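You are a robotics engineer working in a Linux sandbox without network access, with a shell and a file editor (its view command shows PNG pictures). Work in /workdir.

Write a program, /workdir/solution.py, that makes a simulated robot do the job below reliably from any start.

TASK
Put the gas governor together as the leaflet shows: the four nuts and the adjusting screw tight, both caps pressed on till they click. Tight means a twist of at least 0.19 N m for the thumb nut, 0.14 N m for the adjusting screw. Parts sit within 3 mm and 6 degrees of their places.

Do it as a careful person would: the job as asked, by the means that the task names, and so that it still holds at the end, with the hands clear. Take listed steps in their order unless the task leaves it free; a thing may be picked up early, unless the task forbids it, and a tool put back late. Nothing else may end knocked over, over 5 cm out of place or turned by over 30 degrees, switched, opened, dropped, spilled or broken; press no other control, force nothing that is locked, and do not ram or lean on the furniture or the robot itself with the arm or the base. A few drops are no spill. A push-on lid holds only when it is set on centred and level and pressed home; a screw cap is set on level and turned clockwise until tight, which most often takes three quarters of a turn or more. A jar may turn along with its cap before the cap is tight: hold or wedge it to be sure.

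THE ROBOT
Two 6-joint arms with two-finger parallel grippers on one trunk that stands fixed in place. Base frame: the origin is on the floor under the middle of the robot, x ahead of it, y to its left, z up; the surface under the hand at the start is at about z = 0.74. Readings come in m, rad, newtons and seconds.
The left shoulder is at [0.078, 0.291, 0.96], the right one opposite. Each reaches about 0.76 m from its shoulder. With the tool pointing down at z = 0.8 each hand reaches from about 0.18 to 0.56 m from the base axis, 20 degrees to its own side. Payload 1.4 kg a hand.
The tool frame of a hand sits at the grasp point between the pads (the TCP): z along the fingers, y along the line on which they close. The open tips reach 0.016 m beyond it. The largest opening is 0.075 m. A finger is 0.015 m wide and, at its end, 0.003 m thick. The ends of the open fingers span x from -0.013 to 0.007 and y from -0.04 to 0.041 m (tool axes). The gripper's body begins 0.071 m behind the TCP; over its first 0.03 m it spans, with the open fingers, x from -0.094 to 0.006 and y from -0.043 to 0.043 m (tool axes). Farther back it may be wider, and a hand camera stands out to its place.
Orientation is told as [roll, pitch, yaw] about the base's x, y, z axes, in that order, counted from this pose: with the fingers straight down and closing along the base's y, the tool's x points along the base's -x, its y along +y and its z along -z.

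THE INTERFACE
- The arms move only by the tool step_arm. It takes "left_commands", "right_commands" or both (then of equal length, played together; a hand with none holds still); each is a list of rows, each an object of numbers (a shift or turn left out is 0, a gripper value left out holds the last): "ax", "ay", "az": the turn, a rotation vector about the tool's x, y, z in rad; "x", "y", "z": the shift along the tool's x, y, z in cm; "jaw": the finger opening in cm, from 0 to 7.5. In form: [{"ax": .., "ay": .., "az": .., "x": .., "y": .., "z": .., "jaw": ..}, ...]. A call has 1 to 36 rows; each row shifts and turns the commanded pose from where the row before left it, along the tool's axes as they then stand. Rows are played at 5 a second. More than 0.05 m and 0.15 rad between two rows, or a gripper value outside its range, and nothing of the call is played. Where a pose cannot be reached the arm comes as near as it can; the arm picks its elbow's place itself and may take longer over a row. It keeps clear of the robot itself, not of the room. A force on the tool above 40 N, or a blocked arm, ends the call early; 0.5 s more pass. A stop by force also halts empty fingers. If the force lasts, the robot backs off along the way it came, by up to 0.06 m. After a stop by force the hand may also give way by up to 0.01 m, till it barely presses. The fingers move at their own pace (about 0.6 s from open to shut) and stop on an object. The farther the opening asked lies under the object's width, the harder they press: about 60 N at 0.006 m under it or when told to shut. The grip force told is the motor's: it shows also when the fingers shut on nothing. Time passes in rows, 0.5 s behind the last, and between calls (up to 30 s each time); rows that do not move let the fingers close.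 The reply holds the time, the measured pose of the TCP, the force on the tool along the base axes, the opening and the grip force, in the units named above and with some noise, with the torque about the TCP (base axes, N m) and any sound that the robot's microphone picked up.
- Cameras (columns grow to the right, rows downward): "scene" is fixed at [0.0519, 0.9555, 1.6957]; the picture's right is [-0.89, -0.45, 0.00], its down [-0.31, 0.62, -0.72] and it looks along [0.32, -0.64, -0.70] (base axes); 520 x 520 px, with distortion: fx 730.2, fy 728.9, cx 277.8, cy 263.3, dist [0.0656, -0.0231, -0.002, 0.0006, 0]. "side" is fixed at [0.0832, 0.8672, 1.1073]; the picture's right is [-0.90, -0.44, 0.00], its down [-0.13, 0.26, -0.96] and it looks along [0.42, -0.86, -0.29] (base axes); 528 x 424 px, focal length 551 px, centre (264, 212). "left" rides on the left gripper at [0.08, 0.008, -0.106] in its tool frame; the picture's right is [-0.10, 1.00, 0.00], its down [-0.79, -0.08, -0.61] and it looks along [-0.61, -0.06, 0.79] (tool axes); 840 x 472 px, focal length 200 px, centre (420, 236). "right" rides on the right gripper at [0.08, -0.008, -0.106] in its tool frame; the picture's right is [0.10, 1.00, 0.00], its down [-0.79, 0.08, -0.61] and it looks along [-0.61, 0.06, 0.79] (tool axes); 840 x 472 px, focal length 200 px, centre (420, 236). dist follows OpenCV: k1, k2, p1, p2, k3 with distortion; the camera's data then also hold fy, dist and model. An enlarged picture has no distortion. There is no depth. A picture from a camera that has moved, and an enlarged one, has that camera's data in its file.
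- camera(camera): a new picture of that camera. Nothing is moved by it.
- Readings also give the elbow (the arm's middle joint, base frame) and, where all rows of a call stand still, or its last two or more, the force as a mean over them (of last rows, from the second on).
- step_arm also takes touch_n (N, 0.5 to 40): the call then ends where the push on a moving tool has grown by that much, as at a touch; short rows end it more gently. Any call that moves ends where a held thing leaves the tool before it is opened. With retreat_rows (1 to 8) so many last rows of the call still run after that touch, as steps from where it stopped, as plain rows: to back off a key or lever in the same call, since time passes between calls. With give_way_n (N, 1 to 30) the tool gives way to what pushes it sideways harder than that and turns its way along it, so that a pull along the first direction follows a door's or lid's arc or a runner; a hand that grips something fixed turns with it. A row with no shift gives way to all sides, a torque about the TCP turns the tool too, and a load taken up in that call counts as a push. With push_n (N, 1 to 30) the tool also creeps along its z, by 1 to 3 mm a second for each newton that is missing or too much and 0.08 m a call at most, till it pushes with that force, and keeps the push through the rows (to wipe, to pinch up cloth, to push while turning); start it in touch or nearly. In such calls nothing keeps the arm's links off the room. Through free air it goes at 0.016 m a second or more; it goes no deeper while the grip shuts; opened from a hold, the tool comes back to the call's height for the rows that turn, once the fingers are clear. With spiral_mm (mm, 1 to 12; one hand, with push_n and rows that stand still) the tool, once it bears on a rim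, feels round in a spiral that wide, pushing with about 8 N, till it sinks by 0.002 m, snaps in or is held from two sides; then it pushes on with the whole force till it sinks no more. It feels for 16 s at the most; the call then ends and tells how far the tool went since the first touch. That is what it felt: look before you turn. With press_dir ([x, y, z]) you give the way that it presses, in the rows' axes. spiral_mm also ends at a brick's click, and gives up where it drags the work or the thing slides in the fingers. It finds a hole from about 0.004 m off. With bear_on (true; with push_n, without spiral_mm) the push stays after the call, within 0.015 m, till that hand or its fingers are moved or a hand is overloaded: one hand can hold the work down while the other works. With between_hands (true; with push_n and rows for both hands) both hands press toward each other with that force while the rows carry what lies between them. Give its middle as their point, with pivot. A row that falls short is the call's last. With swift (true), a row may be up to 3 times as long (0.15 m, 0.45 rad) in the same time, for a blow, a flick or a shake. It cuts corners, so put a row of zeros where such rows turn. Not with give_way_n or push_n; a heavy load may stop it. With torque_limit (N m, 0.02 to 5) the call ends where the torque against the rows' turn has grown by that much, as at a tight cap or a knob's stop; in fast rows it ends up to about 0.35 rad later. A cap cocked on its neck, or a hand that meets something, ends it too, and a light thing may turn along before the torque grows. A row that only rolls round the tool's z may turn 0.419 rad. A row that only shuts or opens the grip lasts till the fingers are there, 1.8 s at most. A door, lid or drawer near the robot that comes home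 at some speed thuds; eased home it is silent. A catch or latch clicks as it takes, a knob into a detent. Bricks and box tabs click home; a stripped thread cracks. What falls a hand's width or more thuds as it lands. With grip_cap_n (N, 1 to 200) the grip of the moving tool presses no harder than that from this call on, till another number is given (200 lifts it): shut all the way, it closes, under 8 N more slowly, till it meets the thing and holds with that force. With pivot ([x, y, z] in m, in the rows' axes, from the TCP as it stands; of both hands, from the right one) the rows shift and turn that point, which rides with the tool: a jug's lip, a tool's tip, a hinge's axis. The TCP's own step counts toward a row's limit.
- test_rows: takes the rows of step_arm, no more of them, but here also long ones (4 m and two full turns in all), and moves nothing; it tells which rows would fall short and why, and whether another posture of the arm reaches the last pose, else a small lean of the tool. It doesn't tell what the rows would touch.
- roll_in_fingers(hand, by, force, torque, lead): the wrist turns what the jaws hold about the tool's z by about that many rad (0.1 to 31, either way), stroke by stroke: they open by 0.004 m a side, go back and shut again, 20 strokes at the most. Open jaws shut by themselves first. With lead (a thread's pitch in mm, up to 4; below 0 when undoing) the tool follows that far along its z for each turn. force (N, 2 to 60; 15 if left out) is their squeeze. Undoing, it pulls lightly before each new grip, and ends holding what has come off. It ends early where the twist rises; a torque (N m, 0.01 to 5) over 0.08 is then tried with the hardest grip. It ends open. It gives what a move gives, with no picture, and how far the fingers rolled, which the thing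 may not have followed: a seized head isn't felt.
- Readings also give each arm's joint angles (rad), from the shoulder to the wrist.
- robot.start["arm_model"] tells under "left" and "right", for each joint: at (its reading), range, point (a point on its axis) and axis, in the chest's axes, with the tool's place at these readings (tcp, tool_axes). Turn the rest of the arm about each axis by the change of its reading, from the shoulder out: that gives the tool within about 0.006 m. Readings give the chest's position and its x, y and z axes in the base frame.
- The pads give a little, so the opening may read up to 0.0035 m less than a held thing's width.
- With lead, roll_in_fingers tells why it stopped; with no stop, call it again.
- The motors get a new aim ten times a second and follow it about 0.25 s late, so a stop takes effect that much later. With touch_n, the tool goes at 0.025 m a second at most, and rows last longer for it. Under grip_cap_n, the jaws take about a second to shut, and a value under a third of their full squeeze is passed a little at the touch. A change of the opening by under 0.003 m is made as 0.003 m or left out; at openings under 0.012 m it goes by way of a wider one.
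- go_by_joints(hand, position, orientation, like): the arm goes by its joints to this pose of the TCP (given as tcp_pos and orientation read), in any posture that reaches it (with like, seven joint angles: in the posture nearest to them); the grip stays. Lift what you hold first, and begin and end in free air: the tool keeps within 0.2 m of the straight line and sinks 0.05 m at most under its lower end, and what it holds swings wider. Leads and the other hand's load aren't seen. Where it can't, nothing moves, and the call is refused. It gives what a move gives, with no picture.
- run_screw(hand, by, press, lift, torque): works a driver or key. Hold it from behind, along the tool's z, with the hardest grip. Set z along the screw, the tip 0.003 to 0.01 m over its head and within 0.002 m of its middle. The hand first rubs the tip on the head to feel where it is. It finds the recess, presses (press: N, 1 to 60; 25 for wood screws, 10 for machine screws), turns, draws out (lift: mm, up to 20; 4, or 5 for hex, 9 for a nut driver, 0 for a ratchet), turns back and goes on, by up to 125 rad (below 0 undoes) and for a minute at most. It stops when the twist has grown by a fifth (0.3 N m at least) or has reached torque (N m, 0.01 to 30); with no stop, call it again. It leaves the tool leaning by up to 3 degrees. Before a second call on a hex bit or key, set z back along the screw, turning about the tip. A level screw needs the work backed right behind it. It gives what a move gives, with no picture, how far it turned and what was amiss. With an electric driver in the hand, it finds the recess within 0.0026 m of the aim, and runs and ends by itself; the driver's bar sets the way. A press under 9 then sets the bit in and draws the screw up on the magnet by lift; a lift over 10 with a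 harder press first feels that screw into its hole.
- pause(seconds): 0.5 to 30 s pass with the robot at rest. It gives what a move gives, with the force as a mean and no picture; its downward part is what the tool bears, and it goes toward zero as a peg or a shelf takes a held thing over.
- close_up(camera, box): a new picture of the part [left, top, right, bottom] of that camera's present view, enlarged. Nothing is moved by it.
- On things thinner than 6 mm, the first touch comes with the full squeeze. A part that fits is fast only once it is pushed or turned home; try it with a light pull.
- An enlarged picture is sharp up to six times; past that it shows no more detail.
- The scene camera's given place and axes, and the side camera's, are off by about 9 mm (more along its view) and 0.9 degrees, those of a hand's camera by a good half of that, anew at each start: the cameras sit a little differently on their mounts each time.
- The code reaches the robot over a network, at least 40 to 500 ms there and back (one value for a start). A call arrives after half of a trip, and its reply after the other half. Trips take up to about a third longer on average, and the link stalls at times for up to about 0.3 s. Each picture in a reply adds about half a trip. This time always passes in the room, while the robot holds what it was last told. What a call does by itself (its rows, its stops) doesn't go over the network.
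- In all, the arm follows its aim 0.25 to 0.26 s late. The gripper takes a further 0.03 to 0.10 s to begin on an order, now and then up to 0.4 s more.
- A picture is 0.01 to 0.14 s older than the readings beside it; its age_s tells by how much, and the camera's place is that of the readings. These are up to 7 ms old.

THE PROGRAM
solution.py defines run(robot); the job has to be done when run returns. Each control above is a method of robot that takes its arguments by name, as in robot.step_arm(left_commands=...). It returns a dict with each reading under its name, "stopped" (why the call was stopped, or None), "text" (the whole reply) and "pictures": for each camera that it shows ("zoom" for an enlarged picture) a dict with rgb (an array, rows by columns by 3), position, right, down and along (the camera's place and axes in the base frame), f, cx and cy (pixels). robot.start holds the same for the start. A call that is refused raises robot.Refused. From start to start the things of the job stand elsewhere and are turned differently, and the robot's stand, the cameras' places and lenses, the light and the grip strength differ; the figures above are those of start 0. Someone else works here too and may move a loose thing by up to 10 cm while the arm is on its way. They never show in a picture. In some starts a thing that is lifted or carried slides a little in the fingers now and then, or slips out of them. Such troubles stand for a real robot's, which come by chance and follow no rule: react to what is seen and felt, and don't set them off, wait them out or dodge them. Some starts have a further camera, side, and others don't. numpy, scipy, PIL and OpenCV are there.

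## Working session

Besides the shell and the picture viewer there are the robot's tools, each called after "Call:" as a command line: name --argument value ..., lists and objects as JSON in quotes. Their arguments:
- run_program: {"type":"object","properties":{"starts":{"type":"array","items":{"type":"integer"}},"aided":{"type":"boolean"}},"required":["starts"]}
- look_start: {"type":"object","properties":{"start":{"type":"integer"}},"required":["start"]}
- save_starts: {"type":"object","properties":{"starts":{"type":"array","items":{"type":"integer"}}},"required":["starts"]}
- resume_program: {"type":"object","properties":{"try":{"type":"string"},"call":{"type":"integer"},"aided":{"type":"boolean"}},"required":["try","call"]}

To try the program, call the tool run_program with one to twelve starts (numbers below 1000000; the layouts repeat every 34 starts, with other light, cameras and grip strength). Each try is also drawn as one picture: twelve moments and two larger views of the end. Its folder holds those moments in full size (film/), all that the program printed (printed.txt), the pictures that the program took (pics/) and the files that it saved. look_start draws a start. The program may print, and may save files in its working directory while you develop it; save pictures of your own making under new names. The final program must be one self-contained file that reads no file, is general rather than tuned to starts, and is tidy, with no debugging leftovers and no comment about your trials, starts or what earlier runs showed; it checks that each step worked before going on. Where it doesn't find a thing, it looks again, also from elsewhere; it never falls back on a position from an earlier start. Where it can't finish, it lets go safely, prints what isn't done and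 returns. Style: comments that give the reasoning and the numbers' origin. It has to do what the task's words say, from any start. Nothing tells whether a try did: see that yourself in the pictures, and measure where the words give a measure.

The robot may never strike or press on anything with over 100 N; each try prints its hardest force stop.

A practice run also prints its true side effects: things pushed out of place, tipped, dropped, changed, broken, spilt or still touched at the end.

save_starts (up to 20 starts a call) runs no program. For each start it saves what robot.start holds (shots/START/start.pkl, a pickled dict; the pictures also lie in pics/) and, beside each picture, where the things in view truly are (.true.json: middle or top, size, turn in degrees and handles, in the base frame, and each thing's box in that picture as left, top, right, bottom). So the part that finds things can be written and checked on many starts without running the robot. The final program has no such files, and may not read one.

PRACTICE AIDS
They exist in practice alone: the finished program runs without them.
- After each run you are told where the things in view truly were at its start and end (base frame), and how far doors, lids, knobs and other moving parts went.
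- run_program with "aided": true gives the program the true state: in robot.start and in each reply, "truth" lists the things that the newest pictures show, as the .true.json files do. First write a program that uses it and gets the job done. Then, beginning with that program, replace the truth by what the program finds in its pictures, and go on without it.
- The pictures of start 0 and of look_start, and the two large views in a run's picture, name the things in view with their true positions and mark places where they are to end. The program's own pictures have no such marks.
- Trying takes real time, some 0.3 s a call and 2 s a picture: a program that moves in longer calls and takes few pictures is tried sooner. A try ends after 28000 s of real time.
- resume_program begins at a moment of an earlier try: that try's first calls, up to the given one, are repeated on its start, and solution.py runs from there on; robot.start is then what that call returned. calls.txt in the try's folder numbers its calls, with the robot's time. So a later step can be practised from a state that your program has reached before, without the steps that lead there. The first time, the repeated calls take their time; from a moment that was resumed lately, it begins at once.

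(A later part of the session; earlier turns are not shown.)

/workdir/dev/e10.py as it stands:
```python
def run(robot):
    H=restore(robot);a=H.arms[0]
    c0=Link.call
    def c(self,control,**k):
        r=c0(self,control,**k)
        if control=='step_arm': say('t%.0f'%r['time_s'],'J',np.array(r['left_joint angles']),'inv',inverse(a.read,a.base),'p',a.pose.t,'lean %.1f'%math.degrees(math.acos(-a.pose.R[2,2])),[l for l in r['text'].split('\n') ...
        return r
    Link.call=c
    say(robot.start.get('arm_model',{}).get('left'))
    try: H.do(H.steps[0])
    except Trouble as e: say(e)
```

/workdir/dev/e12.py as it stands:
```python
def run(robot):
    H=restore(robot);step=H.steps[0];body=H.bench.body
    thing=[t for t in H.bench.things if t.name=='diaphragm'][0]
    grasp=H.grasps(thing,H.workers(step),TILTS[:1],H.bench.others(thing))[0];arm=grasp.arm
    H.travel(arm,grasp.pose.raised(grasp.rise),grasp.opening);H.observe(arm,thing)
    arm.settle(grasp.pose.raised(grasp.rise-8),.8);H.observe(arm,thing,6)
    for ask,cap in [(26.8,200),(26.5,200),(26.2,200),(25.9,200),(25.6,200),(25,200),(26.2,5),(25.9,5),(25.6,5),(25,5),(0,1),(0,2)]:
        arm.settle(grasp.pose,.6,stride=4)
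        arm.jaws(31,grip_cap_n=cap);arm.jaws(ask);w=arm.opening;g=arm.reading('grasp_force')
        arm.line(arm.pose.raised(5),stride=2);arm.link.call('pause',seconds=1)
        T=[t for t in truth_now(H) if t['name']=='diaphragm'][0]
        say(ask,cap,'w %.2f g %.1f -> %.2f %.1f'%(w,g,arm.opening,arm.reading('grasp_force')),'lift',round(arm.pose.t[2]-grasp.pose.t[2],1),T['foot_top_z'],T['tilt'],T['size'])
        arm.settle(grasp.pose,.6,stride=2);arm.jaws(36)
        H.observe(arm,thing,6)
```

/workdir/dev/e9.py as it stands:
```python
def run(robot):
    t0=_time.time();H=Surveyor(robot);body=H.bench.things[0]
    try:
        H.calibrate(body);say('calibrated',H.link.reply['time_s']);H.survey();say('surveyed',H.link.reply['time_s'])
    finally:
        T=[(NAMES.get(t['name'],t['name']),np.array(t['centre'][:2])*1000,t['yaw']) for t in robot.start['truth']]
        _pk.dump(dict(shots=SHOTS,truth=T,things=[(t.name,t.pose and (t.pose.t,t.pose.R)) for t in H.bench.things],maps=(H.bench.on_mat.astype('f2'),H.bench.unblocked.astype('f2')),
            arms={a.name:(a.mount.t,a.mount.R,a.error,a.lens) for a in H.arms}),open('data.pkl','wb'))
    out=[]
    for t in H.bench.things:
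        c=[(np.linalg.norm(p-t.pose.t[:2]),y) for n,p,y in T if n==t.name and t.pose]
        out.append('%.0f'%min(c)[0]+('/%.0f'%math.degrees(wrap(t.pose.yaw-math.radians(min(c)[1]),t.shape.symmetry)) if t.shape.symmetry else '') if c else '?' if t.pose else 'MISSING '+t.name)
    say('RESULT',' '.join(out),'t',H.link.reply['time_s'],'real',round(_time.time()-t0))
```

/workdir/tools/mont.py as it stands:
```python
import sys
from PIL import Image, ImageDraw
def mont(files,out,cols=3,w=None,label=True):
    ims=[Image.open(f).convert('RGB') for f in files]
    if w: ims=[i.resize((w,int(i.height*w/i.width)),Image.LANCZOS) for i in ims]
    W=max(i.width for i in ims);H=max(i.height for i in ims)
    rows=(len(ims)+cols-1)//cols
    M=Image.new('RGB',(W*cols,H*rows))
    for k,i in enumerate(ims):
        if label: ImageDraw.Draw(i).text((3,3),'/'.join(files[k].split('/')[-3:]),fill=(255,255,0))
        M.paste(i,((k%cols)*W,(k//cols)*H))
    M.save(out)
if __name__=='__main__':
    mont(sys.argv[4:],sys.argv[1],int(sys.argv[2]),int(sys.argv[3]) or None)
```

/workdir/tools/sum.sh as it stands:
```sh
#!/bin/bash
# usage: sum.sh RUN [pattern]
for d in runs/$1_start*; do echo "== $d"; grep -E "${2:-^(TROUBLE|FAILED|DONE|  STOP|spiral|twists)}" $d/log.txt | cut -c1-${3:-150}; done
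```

Call:
run_program --starts '[12,17,14,3,10,0,5,15]' --aided true

```text
start 12: the program ran to its end; ended at 589 s after 417 calls; force stops 0; side effects: none; picture: runs/037_start12/film.png
truly, at the start (base frame, m): governor body middle [0.656, 0.026, 0.775], turned -71.0 degrees; filter ring middle [0.474, 0.124, 0.756], turned 72.0 degrees; valve spindle middle [0.577, 0.228, 0.762], turned -171.0 degrees; diaphragm middle [0.341, 0.329, 0.75], turned -129.0 degrees; spring middle [0.338, 0.103, 0.759], turned -164.0 degrees; spring button middle [0.515, 0.297, 0.747], turned -172.0 degrees; governor cover middle [0.405, -0.046, 0.775], turned 111.0 degrees; thumb nut middle [0.45, 0.265, 0.746], turned -46.0 degrees; thumb nut middle [0.303, 0.037, 0.746], turned -55.0 degrees; thumb nut middle [0.484, -0.14, 0.746], turned -119.0 degrees; thumb nut middle [0.575, -0.071, 0.746], turned -49.0 degrees; adjusting screw middle [0.663, -0.168, 0.752], turned -19.0 degrees; dust cap middle [0.598, -0.145, 0.753], turned 148.0 degrees; test point cap middle [0.223, 0.21, 0.749], turned -58.0 degrees
truly, at the end (base frame, m): governor body middle [0.36, -0.01, 0.775], turned 1.0 degrees; filter ring middle [0.36, -0.009, 0.768], turned 43.0 degrees; valve spindle middle [0.36, -0.008, 0.774], turned 145.0 degrees; diaphragm middle [0.348, 0.341, 0.75], turned -127.0 degrees; spring middle [0.338, 0.103, 0.759], turned -164.0 degrees; spring button middle [0.515, 0.297, 0.747], turned -172.0 degrees; governor cover middle [0.595, -0.256, 0.775], turned 79.0 degrees; thumb nut middle [0.45, 0.265, 0.746], turned -46.0 degrees; thumb nut middle [0.26, 0.068, 0.746], turned -104.0 degrees; thumb nut middle [0.484, -0.14, 0.746], turned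 -119.0 degrees; thumb nut middle [0.575, -0.071, 0.746], turned -49.0 degrees; adjusting screw middle [0.663, -0.168, 0.752], turned -19.0 degrees; dust cap middle [0.598, -0.145, 0.753], turned 148.0 degrees; test point cap middle [0.223, 0.21, 0.749], turned -58.0 degrees; swirl disc middle [0.053, 0.506, 0.791], turned -45.0 degrees; parts bin middle [0.41, 0.608, 0.8], turned -49.0 degrees

start 17: the program ran to its end; ended at 2012 s after 1244 calls; force stops 0; side effects: none; picture: runs/037_start17/film.png
truly, at the start (base frame, m): governor body middle [0.533, 0.063, 0.775], turned -85.0 degrees; filter ring middle [0.555, -0.126, 0.756], turned 29.0 degrees; valve spindle middle [0.578, 0.345, 0.762], turned -180.0 degrees; diaphragm middle [0.324, 0.138, 0.75], turned -65.0 degrees; spring middle [0.576, 0.201, 0.759], turned -127.0 degrees; spring button middle [0.429, -0.001, 0.747], turned -71.0 degrees; governor cover middle [0.499, -0.305, 0.775], turned -3.0 degrees; thumb nut middle [0.592, -0.336, 0.746], turned 178.0 degrees; thumb nut middle [0.261, -0.004, 0.746], turned 177.0 degrees; thumb nut middle [0.441, -0.103, 0.746], turned -54.0 degrees; thumb nut middle [0.432, -0.171, 0.746], turned 122.0 degrees; adjusting screw middle [0.361, -0.12, 0.752], turned -151.0 degrees; dust cap middle [0.312, -0.227, 0.753], turned 56.0 degrees; test point cap middle [0.345, 0.254, 0.749], turned -61.0 degrees
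truly, at the end (base frame, m): governor body middle [0.346, -0.003, 0.775], turned -3.0 degrees; filter ring middle [0.345, -0.002, 0.768], turned 60.0 degrees; valve spindle middle [0.346, -0.002, 0.774], turned 126.0 degrees; diaphragm middle [0.326, 0.137, 0.75], turned -65.0 degrees; spring middle [0.347, -0.003, 0.777], turned -180.0 degrees; spring button middle [0.345, -0.003, 0.803], turned -51.0 degrees; governor cover middle [0.346, -0.003, 0.821], turned 87.0 degrees; thumb nut middle [0.592, -0.336, 0.746], turned 178.0 degrees; thumb nut middle [0.387, 0.034, 0.798], turned -70.0 degrees; thumb nut middle [0.305, -0.04, 0.798], turned -51.0 degrees; thumb nut middle [0.521, -0.19, 0.746], turned 124.0 degrees; adjusting screw middle [0.361, -0.12, 0.752], turned -151.0 degrees; dust cap middle [0.312, -0.227, 0.753], turned 56.0 degrees; test point cap middle [0.345, 0.254, 0.749], turned -61.0 degrees; swirl disc middle [0.445, 0.67, 0.791], turned -90.0 degrees; swirl disc rest middle [0.445, 0.67, 0.745], turned -90.0 degrees

start 14: the program ran to its end; ended at 2931 s after 1837 calls; force stops 0; side effects: none; picture: runs/037_start14/film.png
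truly, at the start (base frame, m): governor body middle [0.602, 0.126, 0.775], turned -39.0 degrees; filter ring middle [0.383, 0.338, 0.756], turned -31.0 degrees; valve spindle middle [0.499, 0.297, 0.762], turned 8.0 degrees; diaphragm middle [0.42, -0.057, 0.75], turned 17.0 degrees; spring middle [0.438, 0.185, 0.759], turned -165.0 degrees; spring button middle [0.532, -0.018, 0.747], turned -67.0 degrees; governor cover middle [0.575, -0.167, 0.775], turned -67.0 degrees; thumb nut middle [0.718, -0.31, 0.746], turned 104.0 degrees; thumb nut middle [0.442, 0.038, 0.746], turned 16.0 degrees; thumb nut middle [0.443, -0.292, 0.746], turned 98.0 degrees; thumb nut middle [0.661, -0.057, 0.746], turned 104.0 degrees; adjusting screw middle [0.382, -0.248, 0.752], turned -111.0 degrees; dust cap middle [0.555, -0.333, 0.753], turned -40.0 degrees; test point cap middle [0.341, 0.098, 0.749], turned 78.0 degrees; swirl disc middle [0.545, 0.62, 0.791], turned -90.0 degrees; swirl disc rest middle [0.545, 0.62, 0.745], turned -90.0 degrees
truly, at the end (base frame, m): governor body middle [0.389, 0.46, 0.775], turned 14.0 degrees; filter ring middle [0.388, 0.46, 0.768], turned -26.0 degrees; valve spindle middle [0.388, 0.46, 0.774], turned 50.0 degrees; diaphragm middle [0.419, -0.056, 0.75], turned 16.0 degrees; spring middle [0.388, 0.461, 0.777], turned -138.0 degrees; spring button middle [0.388, 0.46, 0.803], turned -22.0 degrees; governor cover middle [0.389, 0.46, 0.821], turned 14.0 degrees; thumb nut middle [0.436, 0.431, 0.798], turned 154.0 degrees; thumb nut middle [0.417, 0.507, 0.798], turned 165.0 degrees; thumb nut middle [0.342, 0.489, 0.798], turned -83.0 degrees; thumb nut middle [0.36, 0.413, 0.798], turned 73.0 degrees; adjusting screw middle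 [0.389, 0.46, 0.859], turned -8.0 degrees; dust cap middle [0.388, 0.46, 0.863], turned -179.0 degrees; test point cap middle [0.451, 0.475, 0.793], turned 128.0 degrees; swirl disc middle [0.545, 0.62, 0.791], turned -90.0 degrees; swirl disc rest middle [0.545, 0.62, 0.745], turned -90.0 degrees

start 3: the program ran to its end; ended at 2066 s after 1220 calls; force stops 0; side effects: none; picture: runs/037_start3/film.png
truly, at the start (base frame, m): governor body middle [0.286, 0.168, 0.775], turned -34.0 degrees; filter ring middle [0.269, 0.288, 0.756], turned -76.0 degrees; valve spindle middle [0.391, 0.477, 0.762], turned -64.0 degrees; diaphragm middle [0.535, 0.479, 0.75], turned -93.0 degrees; spring middle [0.409, 0.367, 0.759], turned 169.0 degrees; spring button middle [0.241, 0.422, 0.747], turned 63.0 degrees; governor cover middle [0.477, 0.014, 0.775], turned -76.0 degrees; thumb nut middle [0.348, -0.048, 0.746], turned -141.0 degrees; thumb nut middle [0.252, 0.028, 0.746], turned -143.0 degrees; thumb nut middle [0.385, 0.019, 0.746], turned 170.0 degrees; thumb nut middle [0.516, 0.191, 0.746], turned 91.0 degrees; adjusting screw middle [0.288, -0.164, 0.752], turned -101.0 degrees; dust cap middle [0.461, -0.099, 0.753], turned -160.0 degrees; test point cap middle [0.465, 0.348, 0.749], turned 155.0 degrees; governor leaflet middle [0.697, 0.181, 0.873], turned -88.0 degrees
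truly, at the end (base frame, m): governor body middle [0.342, 0.17, 0.775], turned -28.0 degrees; filter ring middle [0.342, 0.171, 0.768], turned -41.0 degrees; valve spindle middle [0.343, 0.171, 0.774], turned -122.0 degrees; diaphragm middle [0.343, 0.17, 0.796], turned -118.0 degrees; spring middle [0.343, 0.17, 0.819], turned 130.0 degrees; spring button middle [0.343, 0.17, 0.84], turned -33.0 degrees; governor cover middle [0.342, 0.17, 0.823], turned -118.0 degrees; thumb nut middle [0.289, 0.155, 0.8], turned -53.0 degrees; thumb nut middle [0.395, 0.186, 0.8], turned -87.0 degrees; thumb nut middle [0.326, 0.223, 0.8], turned -73.0 degrees; thumb nut middle [0.358, 0.118, 0.8], turned 99.0 degrees; adjusting screw middle [0.342, 0.17, 0.861], turned -21.0 degrees; dust cap middle [0.341, 0.17, 0.865], turned -118.0 degrees; test point cap middle [0.398, 0.14, 0.792], turned 120.0 degrees; swirl disc middle [0.395, 0.82, 0.791], turned -90.0 degrees

start 10: the program ran to its end; ended at 1754 s after 1233 calls; force stops 0; side effects: none; picture: runs/037_start10/film.png
truly, at the start (base frame, m): governor body middle [0.503, 0.026, 0.775], turned -94.0 degrees; filter ring middle [0.384, 0.135, 0.756], turned 174.0 degrees; valve spindle middle [0.533, 0.137, 0.762], turned -20.0 degrees; diaphragm middle [0.454, 0.332, 0.75], turned 36.0 degrees; spring middle [0.612, 0.24, 0.759], turned 48.0 degrees; spring button middle [0.282, 0.13, 0.747], turned 30.0 degrees; governor cover middle [0.535, -0.286, 0.775], turned -64.0 degrees; thumb nut middle [0.334, 0.031, 0.746], turned -120.0 degrees; thumb nut middle [0.563, -0.177, 0.746], turned 54.0 degrees; thumb nut middle [0.53, -0.104, 0.746], turned -147.0 degrees; thumb nut middle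 [0.391, -0.181, 0.746], turned 116.0 degrees; adjusting screw middle [0.309, -0.217, 0.752], turned -130.0 degrees; dust cap middle [0.41, -0.095, 0.753], turned 24.0 degrees; test point cap middle [0.56, 0.279, 0.749], turned -29.0 degrees; swirl disc middle [0.445, 0.67, 0.791], turned -90.0 degrees; swirl disc rest middle [0.445, 0.67, 0.745], turned -90.0 degrees
truly, at the end (base frame, m): governor body middle [0.344, 0.019, 0.775], turned -2.0 degrees; filter ring middle [0.344, 0.018, 0.768], turned 153.0 degrees; valve spindle middle [0.344, 0.018, 0.774], turned 54.0 degrees; diaphragm middle [0.344, 0.018, 0.796], turned -2.0 degrees; spring middle [0.343, 0.018, 0.819], turned 3.0 degrees; spring button middle [0.343, 0.018, 0.84], turned -72.0 degrees; governor cover middle [0.344, 0.019, 0.823], turned -2.0 degrees; thumb nut middle [0.384, 0.056, 0.8], turned 5.0 degrees; thumb nut middle [0.382, -0.022, 0.8], turned 84.0 degrees; thumb nut middle [0.306, 0.059, 0.8], turned 17.0 degrees; thumb nut middle [0.304, -0.019, 0.8], turned 125.0 degrees; adjusting screw middle [0.344, 0.019, 0.861], turned -97.0 degrees; dust cap middle [0.344, 0.019, 0.864], turned 44.0 degrees; test point cap middle [0.408, 0.017, 0.792], turned 78.0 degrees; swirl disc middle [0.445, 0.67, 0.791], turned -90.0 degrees; swirl disc rest middle [0.445, 0.67, 0.745], turned -90.0 degrees

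start 0: the program ran to its end; ended at 675 s after 488 calls; force stops 0; side effects: none; picture: runs/037_start0/film.png
truly, at the start (base frame, m): governor body middle [0.5, 0.113, 0.775], turned -97.0 degrees; filter ring middle [0.297, 0.059, 0.756], turned 43.0 degrees; valve spindle middle [0.408, 0.408, 0.762], turned 124.0 degrees; diaphragm middle [0.504, 0.297, 0.75], turned 113.0 degrees; spring middle [0.367, 0.097, 0.759], turned -91.0 degrees; spring button middle [0.373, 0.141, 0.747], turned -89.0 degrees; governor cover middle [0.47, -0.093, 0.775], turned -90.0 degrees; thumb nut middle [0.613, 0.149, 0.746], turned 26.0 degrees; thumb nut middle [0.446, -0.003, 0.746], turned 119.0 degrees; thumb nut middle [0.546, -0.19, 0.746], turned 40.0 degrees; thumb nut middle [0.622, 0.092, 0.746], turned 66.0 degrees; adjusting screw middle [0.351, -0.039, 0.752], turned 51.0 degrees; dust cap middle [0.37, -0.223, 0.753], turned -128.0 degrees; test point cap middle [0.483, 0.474, 0.749], turned 118.0 degrees
truly, at the end (base frame, m): governor body middle [0.361, 0.28, 0.775], turned 86.0 degrees; filter ring middle [0.361, 0.281, 0.768], turned 81.0 degrees; valve spindle middle [0.36, 0.28, 0.774], turned 102.0 degrees; diaphragm middle [0.356, 0.285, 0.82], turned 86.0 degrees; spring middle [0.367, 0.097, 0.759], turned -91.0 degrees; spring button middle [0.373, 0.141, 0.747], turned -89.0 degrees; governor cover middle [0.47, -0.093, 0.775], turned -90.0 degrees; thumb nut middle [0.613, 0.149, 0.746], turned 26.0 degrees; thumb nut middle [0.446, -0.003, 0.746], turned 119.0 degrees; thumb nut middle [0.546, -0.19, 0.746], turned 40.0 degrees; thumb nut middle [0.622, 0.092, 0.746], turned 66.0 degrees; adjusting screw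 middle [0.351, -0.039, 0.752], turned 51.0 degrees; dust cap middle [0.37, -0.223, 0.753], turned -128.0 degrees; test point cap middle [0.483, 0.474, 0.749], turned 118.0 degrees; swirl disc middle [0.445, 0.72, 0.791], turned -90.0 degrees; swirl disc rest middle [0.445, 0.72, 0.745], turned -90.0 degrees

start 5: the program ran to its end; ended at 2656 s after 1663 calls; force stops 0; side effects: none; picture: runs/037_start5/film.png
truly, at the start (base frame, m): governor body middle [0.55, -0.053, 0.775], turned 17.0 degrees; filter ring middle [0.411, 0.129, 0.756], turned 14.0 degrees; valve spindle middle [0.331, 0.251, 0.762], turned 90.0 degrees; diaphragm middle [0.597, 0.346, 0.75], turned 25.0 degrees; spring middle [0.427, -0.032, 0.759], turned -90.0 degrees; spring button middle [0.474, 0.175, 0.747], turned 38.0 degrees; governor cover middle [0.406, -0.317, 0.775], turned -86.0 degrees; thumb nut middle [0.375, 0.016, 0.746], turned -91.0 degrees; thumb nut middle [0.524, -0.164, 0.746], turned 37.0 degrees; thumb nut middle [0.632, -0.237, 0.746], turned 114.0 degrees; thumb nut middle [0.304, -0.02, 0.746], turned 117.0 degrees; adjusting screw middle [0.53, 0.104, 0.752], turned -108.0 degrees; dust cap middle [0.517, -0.232, 0.753], turned 75.0 degrees; test point cap middle [0.359, 0.14, 0.749], turned 130.0 degrees
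truly, at the end (base frame, m): governor body middle [0.55, -0.053, 0.775], turned 17.0 degrees; filter ring middle [0.411, 0.129, 0.756], turned 14.0 degrees; valve spindle middle [0.331, 0.251, 0.762], turned 90.0 degrees; diaphragm middle [0.597, 0.346, 0.75], turned 25.0 degrees; spring middle [0.427, -0.032, 0.759], turned -90.0 degrees; spring button middle [0.474, 0.175, 0.747], turned 38.0 degrees; governor cover middle [0.406, -0.317, 0.775], turned -86.0 degrees; thumb nut middle [0.375, 0.016, 0.746], turned -91.0 degrees; thumb nut middle [0.524, -0.164, 0.746], turned 37.0 degrees; thumb nut middle [0.632, -0.237, 0.746], turned 114.0 degrees; thumb nut middle [0.304, -0.02, 0.746], turned 117.0 degrees; adjusting screw middle [0.53, 0.104, 0.752], turned -108.0 degrees; dust cap middle [0.517, -0.232, 0.753], turned 75.0 degrees; test point cap middle [0.359, 0.14, 0.749], turned 130.0 degrees; swirl disc middle [0.495, 0.62, 0.791], turned -90.0 degrees; swirl disc rest middle [0.495, 0.62, 0.745], turned -90.0 degrees

start 15: the program ran to its end; ended at 1782 s after 1227 calls; force stops 0; side effects: none; picture: runs/037_start15/film.png
truly, at the start (base frame, m): governor body middle [0.541, -0.294, 0.775], turned 48.0 degrees; filter ring middle [0.252, 0.094, 0.756], turned -121.0 degrees; valve spindle middle [0.266, 0.232, 0.762], turned 8.0 degrees; diaphragm middle [0.482, 0.195, 0.75], turned 25.0 degrees; spring middle [0.41, 0.306, 0.759], turned 60.0 degrees; spring button middle [0.612, 0.275, 0.747], turned -156.0 degrees; governor cover middle [0.482, -0.018, 0.775], turned -71.0 degrees; thumb nut middle [0.353, 0.04, 0.746], turned -68.0 degrees; thumb nut middle [0.416, -0.175, 0.746], turned -74.0 degrees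; thumb nut middle [0.384, -0.293, 0.746], turned -77.0 degrees; thumb nut middle [0.271, -0.072, 0.746], turned 47.0 degrees; adjusting screw middle [0.43, -0.121, 0.752], turned -139.0 degrees; dust cap middle [0.592, -0.075, 0.753], turned -7.0 degrees; test point cap middle [0.567, 0.355, 0.749], turned 83.0 degrees; swirl disc middle [0.445, 0.67, 0.791], turned -90.0 degrees; swirl disc rest middle [0.445, 0.67, 0.745], turned -90.0 degrees
truly, at the end (base frame, m): governor body middle [0.361, -0.007, 0.775], turned -7.0 degrees; filter ring middle [0.361, -0.007, 0.768], turned -162.0 degrees; valve spindle middle [0.361, -0.007, 0.774], turned 13.0 degrees; diaphragm middle [0.361, -0.007, 0.796], turned -7.0 degrees; spring middle [0.361, -0.006, 0.819], turned 1.0 degrees; spring button middle [0.36, -0.007, 0.84], turned 148.0 degrees; governor cover middle [0.361, -0.007, 0.823], turned -7.0 degrees; thumb nut middle [0.404, 0.027, 0.8], turned 53.0 degrees; thumb nut middle [0.394, -0.05, 0.8], turned -134.0 degrees; thumb nut middle [0.327, 0.037, 0.8], turned 1.0 degrees; thumb nut middle [0.317, -0.041, 0.8], turned -6.0 degrees; adjusting screw middle [0.361, -0.007, 0.861], turned -121.0 degrees; dust cap middle [0.361, -0.007, 0.864], turned 30.0 degrees; test point cap middle [0.424, -0.015, 0.792], turned 19.0 degrees; swirl disc middle [0.445, 0.67, 0.791], turned -90.0 degrees; swirl disc rest middle [0.445, 0.67, 0.745], turned -90.0 degrees
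```

```bash
cd /workdir && tools/sum.sh 037 '^(TROUBLE|FAILED|DONE|  STOP|spiral|pressed d)' 130
```

```text
== runs/037_start0
spiral filter ring [-0.52 -0.62 35.59] 17
spiral filter ring [-1.14 -1.37 32.64] 17
  STOP t452 stopped in row 5 (left hand): the held thing left the tool; the commanded pose is now the measured one
pressed diaphragm 5 21.6
TROUBLE the body is not where it was 496.0
TROUBLE not found: body 671.1
FAILED Trouble('not found: body') 671.1 real 380
== runs/037_start10
spiral filter ring [-1.54  0.13 33.93] 17
pressed diaphragm 5 0.8
  STOP t722 stopped in row 36 (right hand): it sank and bears again, or is held from two sides; the commanded pose is now the meas
spiral cover [-0.19 -2.40 47.37] 48
pressed dust cap 10 -1.0
DONE 1747.0 real 1115
== runs/037_start12
  STOP t569 stopped in row 1 (left hand): the held thing left the tool; the commanded pose is now the measured one
TROUBLE the left arm was stopped on its way 570.3
TROUBLE not found:  570.3
FAILED Trouble('not found: ') 570.3 real 312
== runs/037_start14
  STOP t328 stopped in row 5 (left hand): the held thing left the tool; the commanded pose is now the measured one
pressed diaphragm 5 -7.0
TROUBLE the thumb nut does not get tight 973.7
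  STOP t1002 stopped in row 24 (left hand): the held thing left the tool; the commanded pose is now the measured one
TROUBLE the hand was stopped while it turned 1003.3
TROUBLE the thumb nut does not get tight 1499.4
TROUBLE the thumb nut does not get tight 2031.2
TROUBLE the thumb nut does not get tight 2516.8
pressed dust cap 10 0.5
DONE 2926.8 real 2041
== runs/037_start15
spiral filter ring [-2.17  0.47 35.48] 17
  STOP t470 stopped in row 5 (left hand): the held thing left the tool; the commanded pose is now the measured one
pressed diaphragm 5 1.2
  STOP t1746 stopped in row 21 (right hand): it sank and bears again, or is held from two sides; the commanded pose is now the mea
spiral dust cap [  0.42  -1.50 109.37] 114
pressed dust cap 10 -1.1
DONE 1775.2 real 1127
== runs/037_start17
  STOP t381 stopped in row 6 (right hand): the held thing left the tool; the commanded pose is now the measured one
TROUBLE the filter ring is not in the fingers 382.3
  STOP t631 stopped in row 5 (left hand): the held thing left the tool; the commanded pose is now the measured one
pressed diaphragm 5 -6.3
  STOP t909 stopped in row 36 (right hand): it sank and bears again, or is held from two sides; the commanded pose is now the meas
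spiral cover [ 0.83  0.28 46.13] 48
TROUBLE the thumb nut does not get tight 1312.8
TROUBLE the thumb nut does not get tight 1848.2
TROUBLE the thumb nut is not where it was 1947.1
TROUBLE no hand has room to fit the thumb nut 2007.6
TROUBLE no hand has room to fit the thumb nut 2007.6
TROUBLE no hand has room to fit the thumb nut 2007.6
TROUBLE no hand has room to fit the thumb nut 2007.6
TROUBLE no hand has room to fit the thumb nut 2007.6
FAILED Trouble('no hand has room to fit the thumb nut') 2007.6 real 1198
== runs/037_start3
spiral filter ring [-1.30 -1.87 36.45] 17
  STOP t432 stopped in row 5 (left hand): the held thing left the tool; the commanded pose is now the measured one
pressed diaphragm 5 0.7
spiral cover [-2.83 -1.27 69.75] 48
  STOP t795 stopped in row 36 (left hand): it sank and bears again, or is held from two sides; the commanded pose is now the measu
spiral cover [-7.25  0.03 48.33] 48
pressed dust cap 10 -0.4
DONE 2059.7 real 1254
== runs/037_start5
FAILED Trouble('the body was not found') 2649.5 real 1344
```

```bash
cd /workdir && for s in 14 17 12 0; do echo "=== $s"; awk '/STEP diaphragm/{f=1} /STEP spring/{f=0} f' runs/037_start$s/log.txt | cut -c1-150 | head -40; done
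```

```text
=== 14
STEP diaphragm 305.3
#54 observe diaphragm 0.68/318 [-3.73 -3.35  0.35]
#55 observe diaphragm 0.66/321 [0.98 1.27 0.02]
t323 l lower p [418.10 -60.13 761.61] F [ 0.80 -0.60  1.00] w38.8 g0 
  STOP t328 stopped in row 5 (left hand): the held thing left the tool; the commanded pose is now the measured one
t328 l shut p [419.44 -59.62 761.37] F [-0.30  0.50  0.00] w20.3 g35 stopped in row 5 (left hand): the held thing left the tool; 
#56 inspect diaphragm 0.26/290 [ 2.64  3.17  2.95  0.41  0.49 -1.00]
#57 inspect diaphragm 0.12/289 [ 1.45 -3.94  0.92  0.50 -0.48 -0.07]
#58 observe body 0.62/644 [ 0.21 -0.06  0.24]
#59 inspect diaphragm 0.19/288 [2.90 4.22 0.57 2.51 0.08 1.40]
t350 l lower p [396.63 462.42 830.87] F [-1.00 -0.40  0.80] w23.2 g0 
t351 l lower p [398.05 461.68 828.16] F [-1.60 -1.90  0.30] w23.2 g0 
TRUE diaphragm [-196.00 -477.00    0.00] seat 46 tilt 0 rel -9 body [395.00 459.00] 25.0
t376 l lower p [394.95 460.06 815.25] F [-1.30 -1.00  0.30] w0.0 g8 
pressed diaphragm 5 -7.0
TRUE diaphragm [-196.00 -477.00    0.00] seat 46 tilt 0 rel -9 body [395.00 459.00] 25.0
#60 observe body 0.41/618 [-1.55  0.69  0.29]
#61 observe body 0.40/637 [-1.05  0.84  0.09]
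#62 sight diaphragm 0.47/315 [-0.19 -0.02 46.01 46.00  0.65]
=== 17
STEP diaphragm 612.1
#75 observe diaphragm 0.71/334 [ 0.09 -0.22 -0.58]
#76 observe diaphragm 0.70/328 [-0.60 -1.02  0.01]
t626 l lower p [325.02 133.41 759.66] F [ 0.70  1.30 -0.30] w38.8 g0 
  STOP t631 stopped in row 5 (left hand): the held thing left the tool; the commanded pose is now the measured one
t631 l shut p [325.55 134.36 760.78] F [ 1.80 -1.20 -1.10] w23.8 g0 stopped in row 5 (left hand): the held thing left the tool; 
#77 inspect diaphragm 0.32/302 [ 3.03  0.30  2.52  1.36  2.43 -0.76]
#78 inspect diaphragm 0.12/297 [-4.85  1.44 -0.85 -1.12 -0.79  2.91]
#79 observe body 0.64/577 [-0.22  0.13 -0.34]
#80 inspect diaphragm 0.33/301 [ 8.14  2.45 10.00 -0.35 12.45  2.87]
t652 l lower p [348.49 -10.47 835.48] F [0.20 0.10 0.00] w23.8 g0 stopped in row 3 (left hand): the force on the tool changed 
t654 l lower p [349.59 -10.45 835.40] F [ 1.00 -0.10 -1.10] w23.8 g0 stopped in row 3 (left hand): the force on the tool changed 
TRUE diaphragm [-19.00 140.00   0.00] seat 46 tilt 0 rel -65 body [345.00  -3.00] 0.0
t683 l lower p [346.51  -6.36 815.66] F [-0.20 -0.90  0.70] w0.0 g13 
pressed diaphragm 5 -6.3
TRUE diaphragm [-19.00 140.00   0.00] seat 46 tilt 0 rel -65 body [345.00  -3.00] 0.0
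#81 observe body 0.49/646 [-0.13  0.09  0.37]
#82 sight diaphragm 0.46/314 [-0.31  0.72 46.51 46.00  0.45]
=== 12
STEP diaphragm 547.2
#80 observe diaphragm 0.69/332 [ 0.58 -0.26  1.36]
#81 observe diaphragm 0.69/328 [0.07 1.18 0.53]
t565 l lower p [342.50 328.63 763.15] F [-0.80  1.00  0.40] w38.7 g0 
t568 l shut p [341.38 328.76 763.14] F [0.30 0.00 0.30] w24.2 g2 
  STOP t569 stopped in row 1 (left hand): the held thing left the tool; the commanded pose is now the measured one
TROUBLE the left arm was stopped on its way 570.3
TROUBLE not found:  570.3
FAILED Trouble('not found: ') 570.3 real 312
Traceback (most recent call last):
  File "solution.py", line 1856, in run
    try: H.assemble();say('DONE',H.link.reply['time_s'],'real',round(_time.time()-t0))
         ~~~~~~~~~~^^
  File "solution.py", line 1746, in assemble
    raise Trouble('not found: ' + ', '.join(thing.name for thing in self.bench.missing()))
<run_path>.Trouble: not found: 

#82 inspect diaphragm 0.54/298 [ 0.57  0.19 -0.68 -0.28  0.55 -0.05]
t580 l lower p [349.14 339.28 763.12] F [-1.10 -0.20  0.50] w23.8 g2 stopped in row 6 (left hand): the force on the tool changed 
t581 l lower p [349.33 339.00 763.02] F [ 0.10  0.10 -0.50] w23.8 g2 stopped in row 2 (left hand): the force on the tool changed 
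#83 observe diaphragm 0.67/331 [0.31 0.55 1.68]
=== 0
STEP diaphragm 432.9
#66 observe diaphragm 0.63/331 [-0.55 -0.16 -1.34]
#67 observe diaphragm 0.61/326 [ 0.32 -1.51  0.31]
t448 l lower p [503.31 298.26 761.71] F [-0.30 -0.50 -0.10] w38.8 g0 
t449 l lower p [502.91 298.16 759.66] F [-0.30  1.70  0.70] w38.8 g0 
  STOP t452 stopped in row 5 (left hand): the held thing left the tool; the commanded pose is now the measured one
t452 l shut p [503.41 298.16 758.75] F [ 1.20 -0.50  0.20] w23.1 g3 stopped in row 5 (left hand): the held thing left the tool; 
#68 inspect diaphragm 0.60/289 [-0.60  0.30  0.83 -0.53  0.11  0.09]
#69 inspect diaphragm 0.60/290 [-0.15 -0.02  0.24  0.10 -0.16  0.16]
#70 observe body 0.60/592 [-0.50  1.08 -0.44]
#71 inspect diaphragm 0.55/290 [ 0.29 -0.05 -0.11 -0.03 -0.15 -0.19]
t468 l lower p [364.64 280.65 829.34] F [-1.40 -0.40  0.20] w24.0 g3 stopped in row 6 (left hand): the force on the tool changed 
t469 l lower p [364.44 280.75 829.25] F [ 1.00 -0.30  0.00] w24.0 g3 stopped in row 2 (left hand): the force on the tool changed 
TRUE diaphragm [ 5.00  5.00 70.00] seat 46 tilt 0 rel 0 body [361.00 280.00] 86.0
t491 l lower p [358.47 282.56 842.80] F [ 0.50 -1.00  2.20] w0.0 g40 stopped in row 9 (left hand): the force on the tool changed 
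t493 l lower p [358.76 282.56 842.30] F [0.00 0.10 4.00] w0.0 g40 stopped in row 3 (left hand): the force on the tool changed 
pressed diaphragm 5 21.6
#72 observe body 0.20/624 [-0.58 -4.09  7.30]
#73 observe body 0.21/623 [-0.60 -4.07  7.24]
TROUBLE the body is not where it was 496.0
#74 examine body 0.19/680 [367.19 289.67 746.39   0.18   0.19]
#75 examine cover 0.16/405 [441.53 736.84 752.62   0.13   0.16]
surveyed 553.1 [('spring', [367.0, 96.0]), ('spring button', [373.0, 140.0]), ('cover', [475.0, -93.0]), ('thumb nut', [614.0, 147.0]), ('thumb nut', 
#76 examine body 0.18/673 [367.83 289.81 746.30   0.16   0.18]
#77 examine cover 0.15/406 [446.14 743.04 743.52   0.10   0.15]
surveyed 611.3 [('spring', [367.0, 96.0]), ('spring button', [373.0, 140.0]), ('cover', [475.0, -93.0]), ('thumb nut', [614.0, 147.0]), ('thumb nut', 
#78 examine body 0.18/668 [366.73 289.68 747.45   0.18   0.18]
#79 examine cover 0.15/405 [441.39 738.74 749.17   0.13   0.15]
surveyed 671.1 [('spring', [367.0, 96.0]), ('spring button', [373.0, 140.0]), ('cover', [475.0, -93.0]), ('thumb nut', [614.0, 147.0]), ('thumb nut', 
TROUBLE not found: body 671.1
FAILED Trouble('not found: body') 671.1 real 380
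Traceback (most recent call last):
  File "solution.py", line 1856, in run
    try: H.assemble();say('DONE',H.link.reply['time_s'],'real',round(_time.time()-t0))
         ~~~~~~~~~~^^
  File "solution.py", line 1746, in assemble
    raise Trouble('not found: ' + ', '.join(thing.name for thing in self.bench.missing()))
<run_path>.Trouble: not found: body
```

```bash
cd /workdir && grep -v "^  >>" runs/037_start5/log.txt | cut -c1-130 | head -50
```

```text
#1 spot body 0.77/543 [543.85 -53.73 731.80]
#2 calibrate right 0.64/524 [-2.00  5.67 -8.87]
#3 calibrate right 0.63/508 [1.53 1.70 3.37]
#4 calibrate right 0.69/528 [-0.48 -0.28 -0.35]
#5 calibrate right 0.69/514 [2.56 0.60 2.85]
#6 calibrate right 0.71/520 [-0.17 -1.07 -0.79]
#7 calibrate right 0.67/529 [-0.37  1.52  0.44]
#8 calibrate right 0.66/511 [0.97 0.14 0.18]
#9 calibrate left 0.38/511 [18.08  2.32 13.36]
#10 calibrate left 0.21/524 [-14.14  26.31 -24.47]
#11 calibrate left 0.24/517 [-7.43 -2.23 52.74]
#12 calibrate left 0.52/507 [12.02 -5.40 20.70]
#13 calibrate left 0.77/512 [-0.35 -3.69 10.44]
#14 calibrate left 0.75/525 [-2.69 -3.40 -1.08]
#15 calibrate left 0.76/529 [-8.11 -1.27 -8.41]
#16 calibrate right 0.64/523 [-2.15  5.51 -8.90]
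#17 calibrate right 0.64/508 [2.36 1.40 3.86]
#18 calibrate right 0.70/529 [-0.47 -0.16 -0.64]
#19 calibrate right 0.69/514 [ 2.67 -0.39  2.03]
#20 calibrate right 0.71/521 [ 0.15 -1.34 -0.50]
#21 calibrate right 0.69/529 [-0.44  2.42  1.04]
#22 calibrate right 0.67/511 [ 0.71 -0.67  0.10]
#23 calibrate left 0.37/510 [17.80  3.12 13.34]
#24 calibrate left 0.21/533 [ 11.51 -55.15 -73.89]
#25 calibrate left 0.20/518 [ 0.46 -5.41 44.88]
#26 calibrate left 0.72/506 [12.95 -6.34 20.97]
#27 calibrate left 0.75/511 [1.28 2.48 7.35]
#28 calibrate left 0.75/521 [-1.86 -1.64 -1.02]
#29 calibrate left 0.76/532 [-3.04  2.92 -7.04]
#30 spot body 0.45/468 [534.40 -38.78 742.59]
#31 calibrate right 0.66/523 [ 8.17 -9.70 -8.60]
#32 calibrate right 0.63/508 [1.35 2.51 3.16]
#33 calibrate right 0.70/528 [-1.13  0.45 -0.16]
#34 calibrate right 0.69/515 [1.66 2.96 2.30]
#35 calibrate right 0.72/521 [-0.03 -1.43 -0.34]
#36 calibrate right 0.68/528 [-0.23  1.63  0.42]
#37 calibrate right 0.67/512 [ 0.91 -0.37 -0.26]
#38 calibrate left 0.27/515 [ 5.25 14.52 24.19]
#39 calibrate left 0.19/538 [  2.85 -28.53 -60.12]
#40 calibrate left 0.25/522 [-8.88  1.22 53.28]
#41 calibrate left 0.69/506 [12.45 -6.51 19.34]
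#42 calibrate left 0.76/512 [1.37 2.53 8.48]
#43 calibrate left 0.76/521 [-1.28 -0.97 -1.18]
#44 calibrate left 0.76/532 [-3.05  3.19 -7.00]
#45 calibrate right 0.65/523 [-2.67  5.45 -9.03]
#46 calibrate right 0.64/508 [2.33 1.58 3.76]
#47 calibrate right 0.70/528 [-0.15 -0.04 -0.43]
#48 calibrate right 0.70/514 [2.60 0.27 2.38]
#49 calibrate right 0.71/520 [ 0.35 -1.64 -0.50]
#50 calibrate right 0.70/529 [-0.54  1.88  0.12]
```

```bash
cd /workdir && for d in runs/0{2,3}*; do [ -f $d/log.txt ] && grep -B3 -A3 " shut " $d/log.txt | grep -B3 -m4 "inspect diaphragm" | grep -E "shut|inspect diaphragm" | cut -c1-110 | sed "s|^|${d#runs/} |"; done | head -70; grep -n -B3 -A12 "SOFT" /tmp/src_029/60_handling.py | sed -n 1,80p
```

```text
027_start10 t366 l shut p [453.21 330.85 759.76] F [1.80 0.70 0.60] w26.2 g2 
027_start10 #62 inspect diaphragm 0.47/296 [-0.58 -0.25  0.99  0.04 -0.13  0.06]
027_start10 #63 inspect diaphragm 0.49/296 [-0.08 -0.00  0.33 -0.01 -0.24  0.04]
027_start14 t334 l shut p [418.79 -63.03 762.82] F [0.40 0.90 0.00] w24.9 g6 
027_start14 #61 inspect diaphragm 0.47/302 [ 0.97  0.22 -1.30 -0.12 -0.06 -0.17]
027_start14 #62 inspect diaphragm 0.54/302 [-0.45 -0.00  0.54  0.20 -0.09  0.13]
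027_start17 t302 l shut p [325.53 136.40 760.56] F [ 0.20 -1.00  0.20] w26.2 g1 
027_start17 #34 inspect diaphragm 0.63/297 [-0.81  0.43  0.99  0.05 -0.04  0.10]
027_start17 #35 inspect diaphragm 0.66/297 [-0.01  0.00  0.03 -0.03 -0.05 -0.02]
027_start7 t468 l shut p [572.46 257.97 761.95] F [-1.10  0.20 -0.10] w25.2 g2 
027_start7 #61 inspect diaphragm 0.48/282 [ 1.57 -1.80 -0.86  0.06  0.64  0.89]
027_start7 #62 inspect diaphragm 0.20/287 [-5.69 -0.47  1.31 -0.01  0.58 -4.57]
028_start7 t320 l shut p [584.87 259.21 778.04] F [-1.50 -1.90 12.70] w25.3 g10 
028_start7 #3 inspect diaphragm 0.15/286 [-3.51  7.29 -9.45 -1.14  0.56 -0.00]
029_start10 t380 l shut p [452.90 331.22 759.41] F [ 0.20  0.70 -0.20] w26.2 g1 
029_start10 #61 inspect diaphragm 0.45/298 [-0.81  0.37  1.11 -0.02 -0.11 -0.06]
029_start10 #62 inspect diaphragm 0.50/297 [-0.14 -0.01  0.39  0.04 -0.28  0.03]
029_start14 t380 l shut p [417.38 -61.04 761.17] F [-2.50  3.30  0.80] w23.4 g2 
029_start14 #55 inspect diaphragm 0.57/287 [-0.58  0.19 -0.82 -0.15 -0.11  0.44]
029_start14 #56 inspect diaphragm 0.58/288 [-0.13  0.05  0.20  0.18 -0.07  0.05]
029_start3 t388 l shut p [533.15 479.48 765.12] F [-0.70  0.00  0.20] w22.9 g2 
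029_start3 #54 inspect diaphragm 0.73/281 [-0.84 -0.04  0.12 -0.52 -0.51  0.14]
029_start3 #55 inspect diaphragm 0.73/282 [ 0.04 -0.03 -0.04  0.02  0.05 -0.01]
029_start3 t428 l shut p [444.91 492.26 764.01] F [1.70 0.70 2.20] w26.3 g2 
029_start3 #59 inspect diaphragm 0.67/288 [-0.06  0.35  0.84 -0.39 -0.76 -0.28]
029_start3 #60 inspect diaphragm 0.65/288 [ 0.33  0.04 -0.18 -0.01 -0.10  0.02]
029_start7 t330 l shut p [558.86 261.65 761.47] F [-0.80  0.60 -0.40] w26.0 g2 
029_start7 #56 inspect diaphragm 0.59/292 [-0.24 -0.31  1.05 -0.22 -0.03 -0.14]
029_start7 #57 inspect diaphragm 0.58/292 [ 0.08  0.04 -0.05  0.04 -0.01  0.00]
029_start7 t368 l shut p [471.58 402.23 759.08] F [-2.10  0.00  0.40] w24.2 g2 
029_start7 #61 inspect diaphragm 0.56/296 [-1.86  0.80  1.47 -0.42 -0.48 -0.13]
029_start7 #62 inspect diaphragm 0.56/295 [-0.22 -0.02  0.28  0.05 -0.01  0.14]
030_start14 t378 l shut p [417.03 -61.44 759.68] F [-0.40 -0.30  1.20] w23.0 g14 
030_start14 #3 inspect diaphragm 0.42/286 [ 2.34  0.20 -1.61 -0.14  0.27  0.34]
030_start14 #4 inspect diaphragm 0.47/286 [-0.28 -0.02  0.05  0.26  0.28  0.25]
030_start14 t411 l shut p [396.72 459.26 819.67] F [-0.30  0.70 21.30] w32.1 g5 
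030_start14 #7 inspect diaphragm 0.39/293 [ 1.92 -2.43  7.84 -2.11  0.59  2.30]
032_start14 t378 l shut p [417.86 -61.74 761.07] F [-1.20  0.30 -0.30] w22.2 g3 
032_start14 #3 inspect diaphragm 0.52/287 [ 1.03  0.65 -1.20 -0.26  0.13  0.48]
032_start14 #4 inspect diaphragm 0.54/287 [-0.11  0.08  0.16  0.32 -0.07 -0.03]
032_start14 t417 l shut p [398.21 458.75 806.10] F [ 0.60 -0.30  0.10] w25.8 g8 
032_start14 #7 inspect diaphragm 0.38/294 [ 2.88  0.24 -1.97 -0.85  1.68 -0.28]
033_start14 t380 l shut p [417.87 -62.35 762.64] F [ 2.20 -1.00  0.90] w23.6 g15 
033_start14 #3 inspect diaphragm 0.45/289 [ 2.13  1.54 -3.04 -0.03  0.84  0.57]
033_start14 #4 inspect diaphragm 0.48/291 [-0.16 -0.13  0.32 -0.00 -0.05  0.39]
034_start14 t382 l shut p [417.17 -62.15 762.47] F [0.20 0.70 0.10] w22.8 g1 
034_start14 #3 inspect diaphragm 0.46/290 [ 2.01  1.41 -2.58  0.03  0.69  0.22]
034_start14 #4 inspect diaphragm 0.42/291 [-0.35 -0.09  0.84  0.12 -0.55 -0.23]
035_start14 t379 l shut p [416.46 -61.65 760.31] F [-3.70  2.70  0.70] w22.4 g15 
035_start14 #3 inspect diaphragm 0.45/289 [ 1.56  0.24 -2.40 -0.18  0.19  1.00]
035_start14 #4 inspect diaphragm 0.48/288 [-0.54  0.10  0.19  0.59  0.33 -0.02]
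035_start14 t425 l shut p [398.58 459.13 804.19] F [-1.10 -0.50  1.00] w25.5 g7 
035_start14 #7 inspect diaphragm 0.42/291 [ 1.73 -0.14 -1.17 -0.20  1.43  0.69]
035_start14 t467 l shut p [399.28 460.97 804.09] F [3.90 0.80 6.60] w26.0 g6 
035_start14 #10 inspect diaphragm 0.42/295 [ 0.51  0.28 -1.11 -0.65  0.87  0.25]
037_start0 t452 l shut p [503.41 298.16 758.75] F [ 1.20 -0.50  0.20] w23.1 g3 stopped in row 5 (left hand): the held thi
037_start0 #68 inspect diaphragm 0.60/289 [-0.60  0.30  0.83 -0.53  0.11  0.09]
037_start0 #69 inspect diaphragm 0.60/290 [-0.15 -0.02  0.24  0.10 -0.16  0.16]
037_start10 t464 l shut p [452.76 331.29 759.55] F [-1.00  0.10  1.40] w24.2 g3 
037_start10 #70 inspect diaphragm 0.51/298 [-1.02  0.92  0.71 -0.04  0.16 -0.16]
037_start10 #71 inspect diaphragm 0.53/297 [ 0.14 -0.08  0.16 -0.11 -0.30 -0.10]
037_start14 t328 l shut p [419.44 -59.62 761.37] F [-0.30  0.50  0.00] w20.3 g35 stopped in row 5 (left hand): the held th
037_start14 #56 inspect diaphragm 0.26/290 [ 2.64  3.17  2.95  0.41  0.49 -1.00]
037_start14 #57 inspect diaphragm 0.12/289 [ 1.45 -3.94  0.92  0.50 -0.48 -0.07]
037_start15 t470 l shut p [481.58 194.50 761.48] F [0.20 0.60 1.00] w23.4 g2 stopped in row 5 (left hand): the held thing 
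037_start15 #74 inspect diaphragm 0.60/298 [-0.05  0.23  0.23 -0.11  0.55  0.02]
037_start15 #75 inspect diaphragm 0.65/299 [ 0.08 -0.07  0.08 -0.27 -0.19 -0.12]
037_start17 t631 l shut p [325.55 134.36 760.78] F [ 1.80 -1.20 -1.10] w23.8 g0 stopped in row 5 (left hand): the held thi
037_start17 #77 inspect diaphragm 0.32/302 [ 3.03  0.30  2.52  1.36  2.43 -0.76]
037_start17 #78 inspect diaphragm 0.12/297 [-4.85  1.44 -0.85 -1.12 -0.79  2.91]
18-    'cover': (36.0, 36.0, 200), 'thumb nut': (24.0, 4.0, 30), 'adjusting screw': (24.0, 13.5, 30),
19-    'dust cap': (43.0, 11.0, 25), 'test point cap': (15.0, 7.0, 25),
20-}
21:SOFT = ['diaphragm']
22-BEAM = 172.0  # the beam that carries the arms ends just short of this x
23-TILTS = np.radians([0, 12, 22, 30, 37, 43, 48])  # beyond the last one the camera meets the bench
24-
25-
26-class Grasp:
27-    def __init__(self, arm, thing, at, heading, tilt, gap):
28-        width, tip, self.squeeze = HOLDS[thing.name]
29-        self.arm, self.thing, self.tilt, self.opening = arm, thing, tilt, width + 2 * gap
30-        self.rise = thing.shape.height - tip + 14
31-        # The part's axis crosses the pads 5 mm behind their tips, whose lower corner is at `tip`.
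32-        axes = pointing_down(heading, tilt)
33-        spot = thing.pose @ [*at, tip + 5 * math.cos(tilt) + 6 * math.sin(tilt)]
--
155-        thing, shape = arm.held, arm.held.shape
156-        self.feel(arm)
157-        expected = arm.pose @ arm.grip
158:        if thing.name in SOFT:
159-            shape = shape.squashed(unit(arm.grip.R[1] * [1, 1, 0]), min(1.0, (arm.opening + 0.2) / HOLDS[thing.name][0]))
160-        view = arm.look(expected @ [0, 0, shape.height / 2], math.hypot(shape.radius, shape.height / 2) + 3)
161-        fit = locate(view, shape, expected, 7, [2, 2, 1.5, 0.03, 0.03, 0.1 if shape.symmetry else 1e-4],
162-                     yaws=(-0.05, 0, 0.05) if shape.symmetry else (0,), ranges=(0.98, 1, 1.02))
163-        seen = arm.pose.inv() @ fit.pose
164-        log('inspect', thing.name, fit, np.r_[seen.t - arm.grip.t, np.degrees(rotvec(seen.R @ arm.grip.R.T))], view, [(shape, fit.pose)])  #DBG
165-        if fit.support < 0.4:
166-            raise Trouble(f'the {thing.name} has shifted in the fingers')
167-        arm.grip = seen
168-
169-    # taking and leaving
170-
```

```bash
cd /workdir && grep -n "grip_cap_n\|'diaphragm': (" /tmp/src_029/60_handling.py dev/e8.py dev/e9.py dev/e10.py dev/e11.py dev/e12.py | cut -c1-200; for d in runs/03{0,1,2,3,4,5}*; do echo == $d; grep -E "shut|lifted|RELAXED|STOP|w[0-9.]+ g" $d/log.txt | grep -v lower | cut -c1-120 | head -8; done
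```

```text
/tmp/src_029/60_handling.py:17:    'diaphragm': (26.8, 5.0, 3), 'spring': (24.0, 22.0, 25), 'spring button': (26.0, 5.5, 25),
/tmp/src_029/60_handling.py:183:        arm.jaws(0, grip_cap_n=grasp.squeeze)
dev/e11.py:27:        arm.line(at.raised(4),stride=4);arm.settle(p,.7,stride=8);arm.jaws(0,grip_cap_n=10)
dev/e11.py:37:        arm.jaws(0,grip_cap_n=3);rd(arm,'shut');arm.grip=arm.pose.inv()@seat
dev/e12.py:9:        arm.jaws(31,grip_cap_n=cap);arm.jaws(ask);w=arm.opening;g=arm.reading('grasp_force')
== runs/030_start14
t378 l shut p [417.03 -61.44 759.68] F [-0.40 -0.30  1.20] w23.0 g14 
t411 l shut p [396.72 459.26 819.67] F [-0.30  0.70 21.30] w32.1 g5 
t413 l lifted p [400.34 457.26 827.08] F [-0.90 -1.60  0.10] w22.2 g5 
== runs/031_start14
  STOP t430 stopped in row 1 (left hand): the held thing left the tool; the commanded pose is now the measured one
  STOP t446 stopped in row 1 (left hand): the held thing left the tool; the commanded pose is now the measured one
  STOP t447 stopped in row 2 (left hand): the held thing left the tool; the commanded pose is now the measured one
  STOP t487 stopped in row 1 (left hand): the held thing left the tool; the commanded pose is now the measured one
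  STOP t498 stopped in row 1 (left hand): the held thing left the tool; the commanded pose is now the measured one
== runs/032_start14
t378 l shut p [417.86 -61.74 761.07] F [-1.20  0.30 -0.30] w22.2 g3 
RELAXED (0, 0) 26.599999999999998
t417 l shut p [398.21 458.75 806.10] F [ 0.60 -0.30  0.10] w25.8 g8 
t420 l lifted p [397.04 458.89 837.64] F [ 0.30  0.10 -1.50] w25.8 g8 
== runs/033_start14
t380 l shut p [417.87 -62.35 762.64] F [ 2.20 -1.00  0.90] w23.6 g15 
RELAXED (0, -1.2) 27.400000000000002
== runs/034_start14
t382 l shut p [417.17 -62.15 762.47] F [0.20 0.70 0.10] w22.8 g1 
RELAXED (0, -1.2) 35.2
t424 l shut p [397.27 458.56 830.80] F [0.90 0.00 0.60] w0.0 g0 
t427 l lifted p [397.82 458.36 863.81] F [ 0.10  1.00 -1.20] w0.0 g0 
== runs/035_start14
t379 l shut p [416.46 -61.65 760.31] F [-3.70  2.70  0.70] w22.4 g15 
RELAXED (0, -1.2) 34.8
t425 l shut p [398.58 459.13 804.19] F [-1.10 -0.50  1.00] w25.5 g7 
t428 l lifted p [398.82 459.87 834.79] F [ 0.50 -0.10 -1.80] w24.7 g3 
RELAXED (0, 1.2) 35.0
t467 l shut p [399.28 460.97 804.09] F [3.90 0.80 6.60] w26.0 g6 
t470 l lifted p [400.12 461.81 833.19] F [ 0.70 -0.30 -1.50] w26.0 g6 
RELAXED (1.2, 0) 35.0
```

```bash
cd /workdir && python3 tools/mont.py /tmp/m.jpg 2 700 runs/037_start14/dbg/055.jpg runs/037_start14/dbg/056.jpg runs/037_start0/dbg/071.jpg runs/037_start0/dbg/072.jpg
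```

```text
(no output)
```

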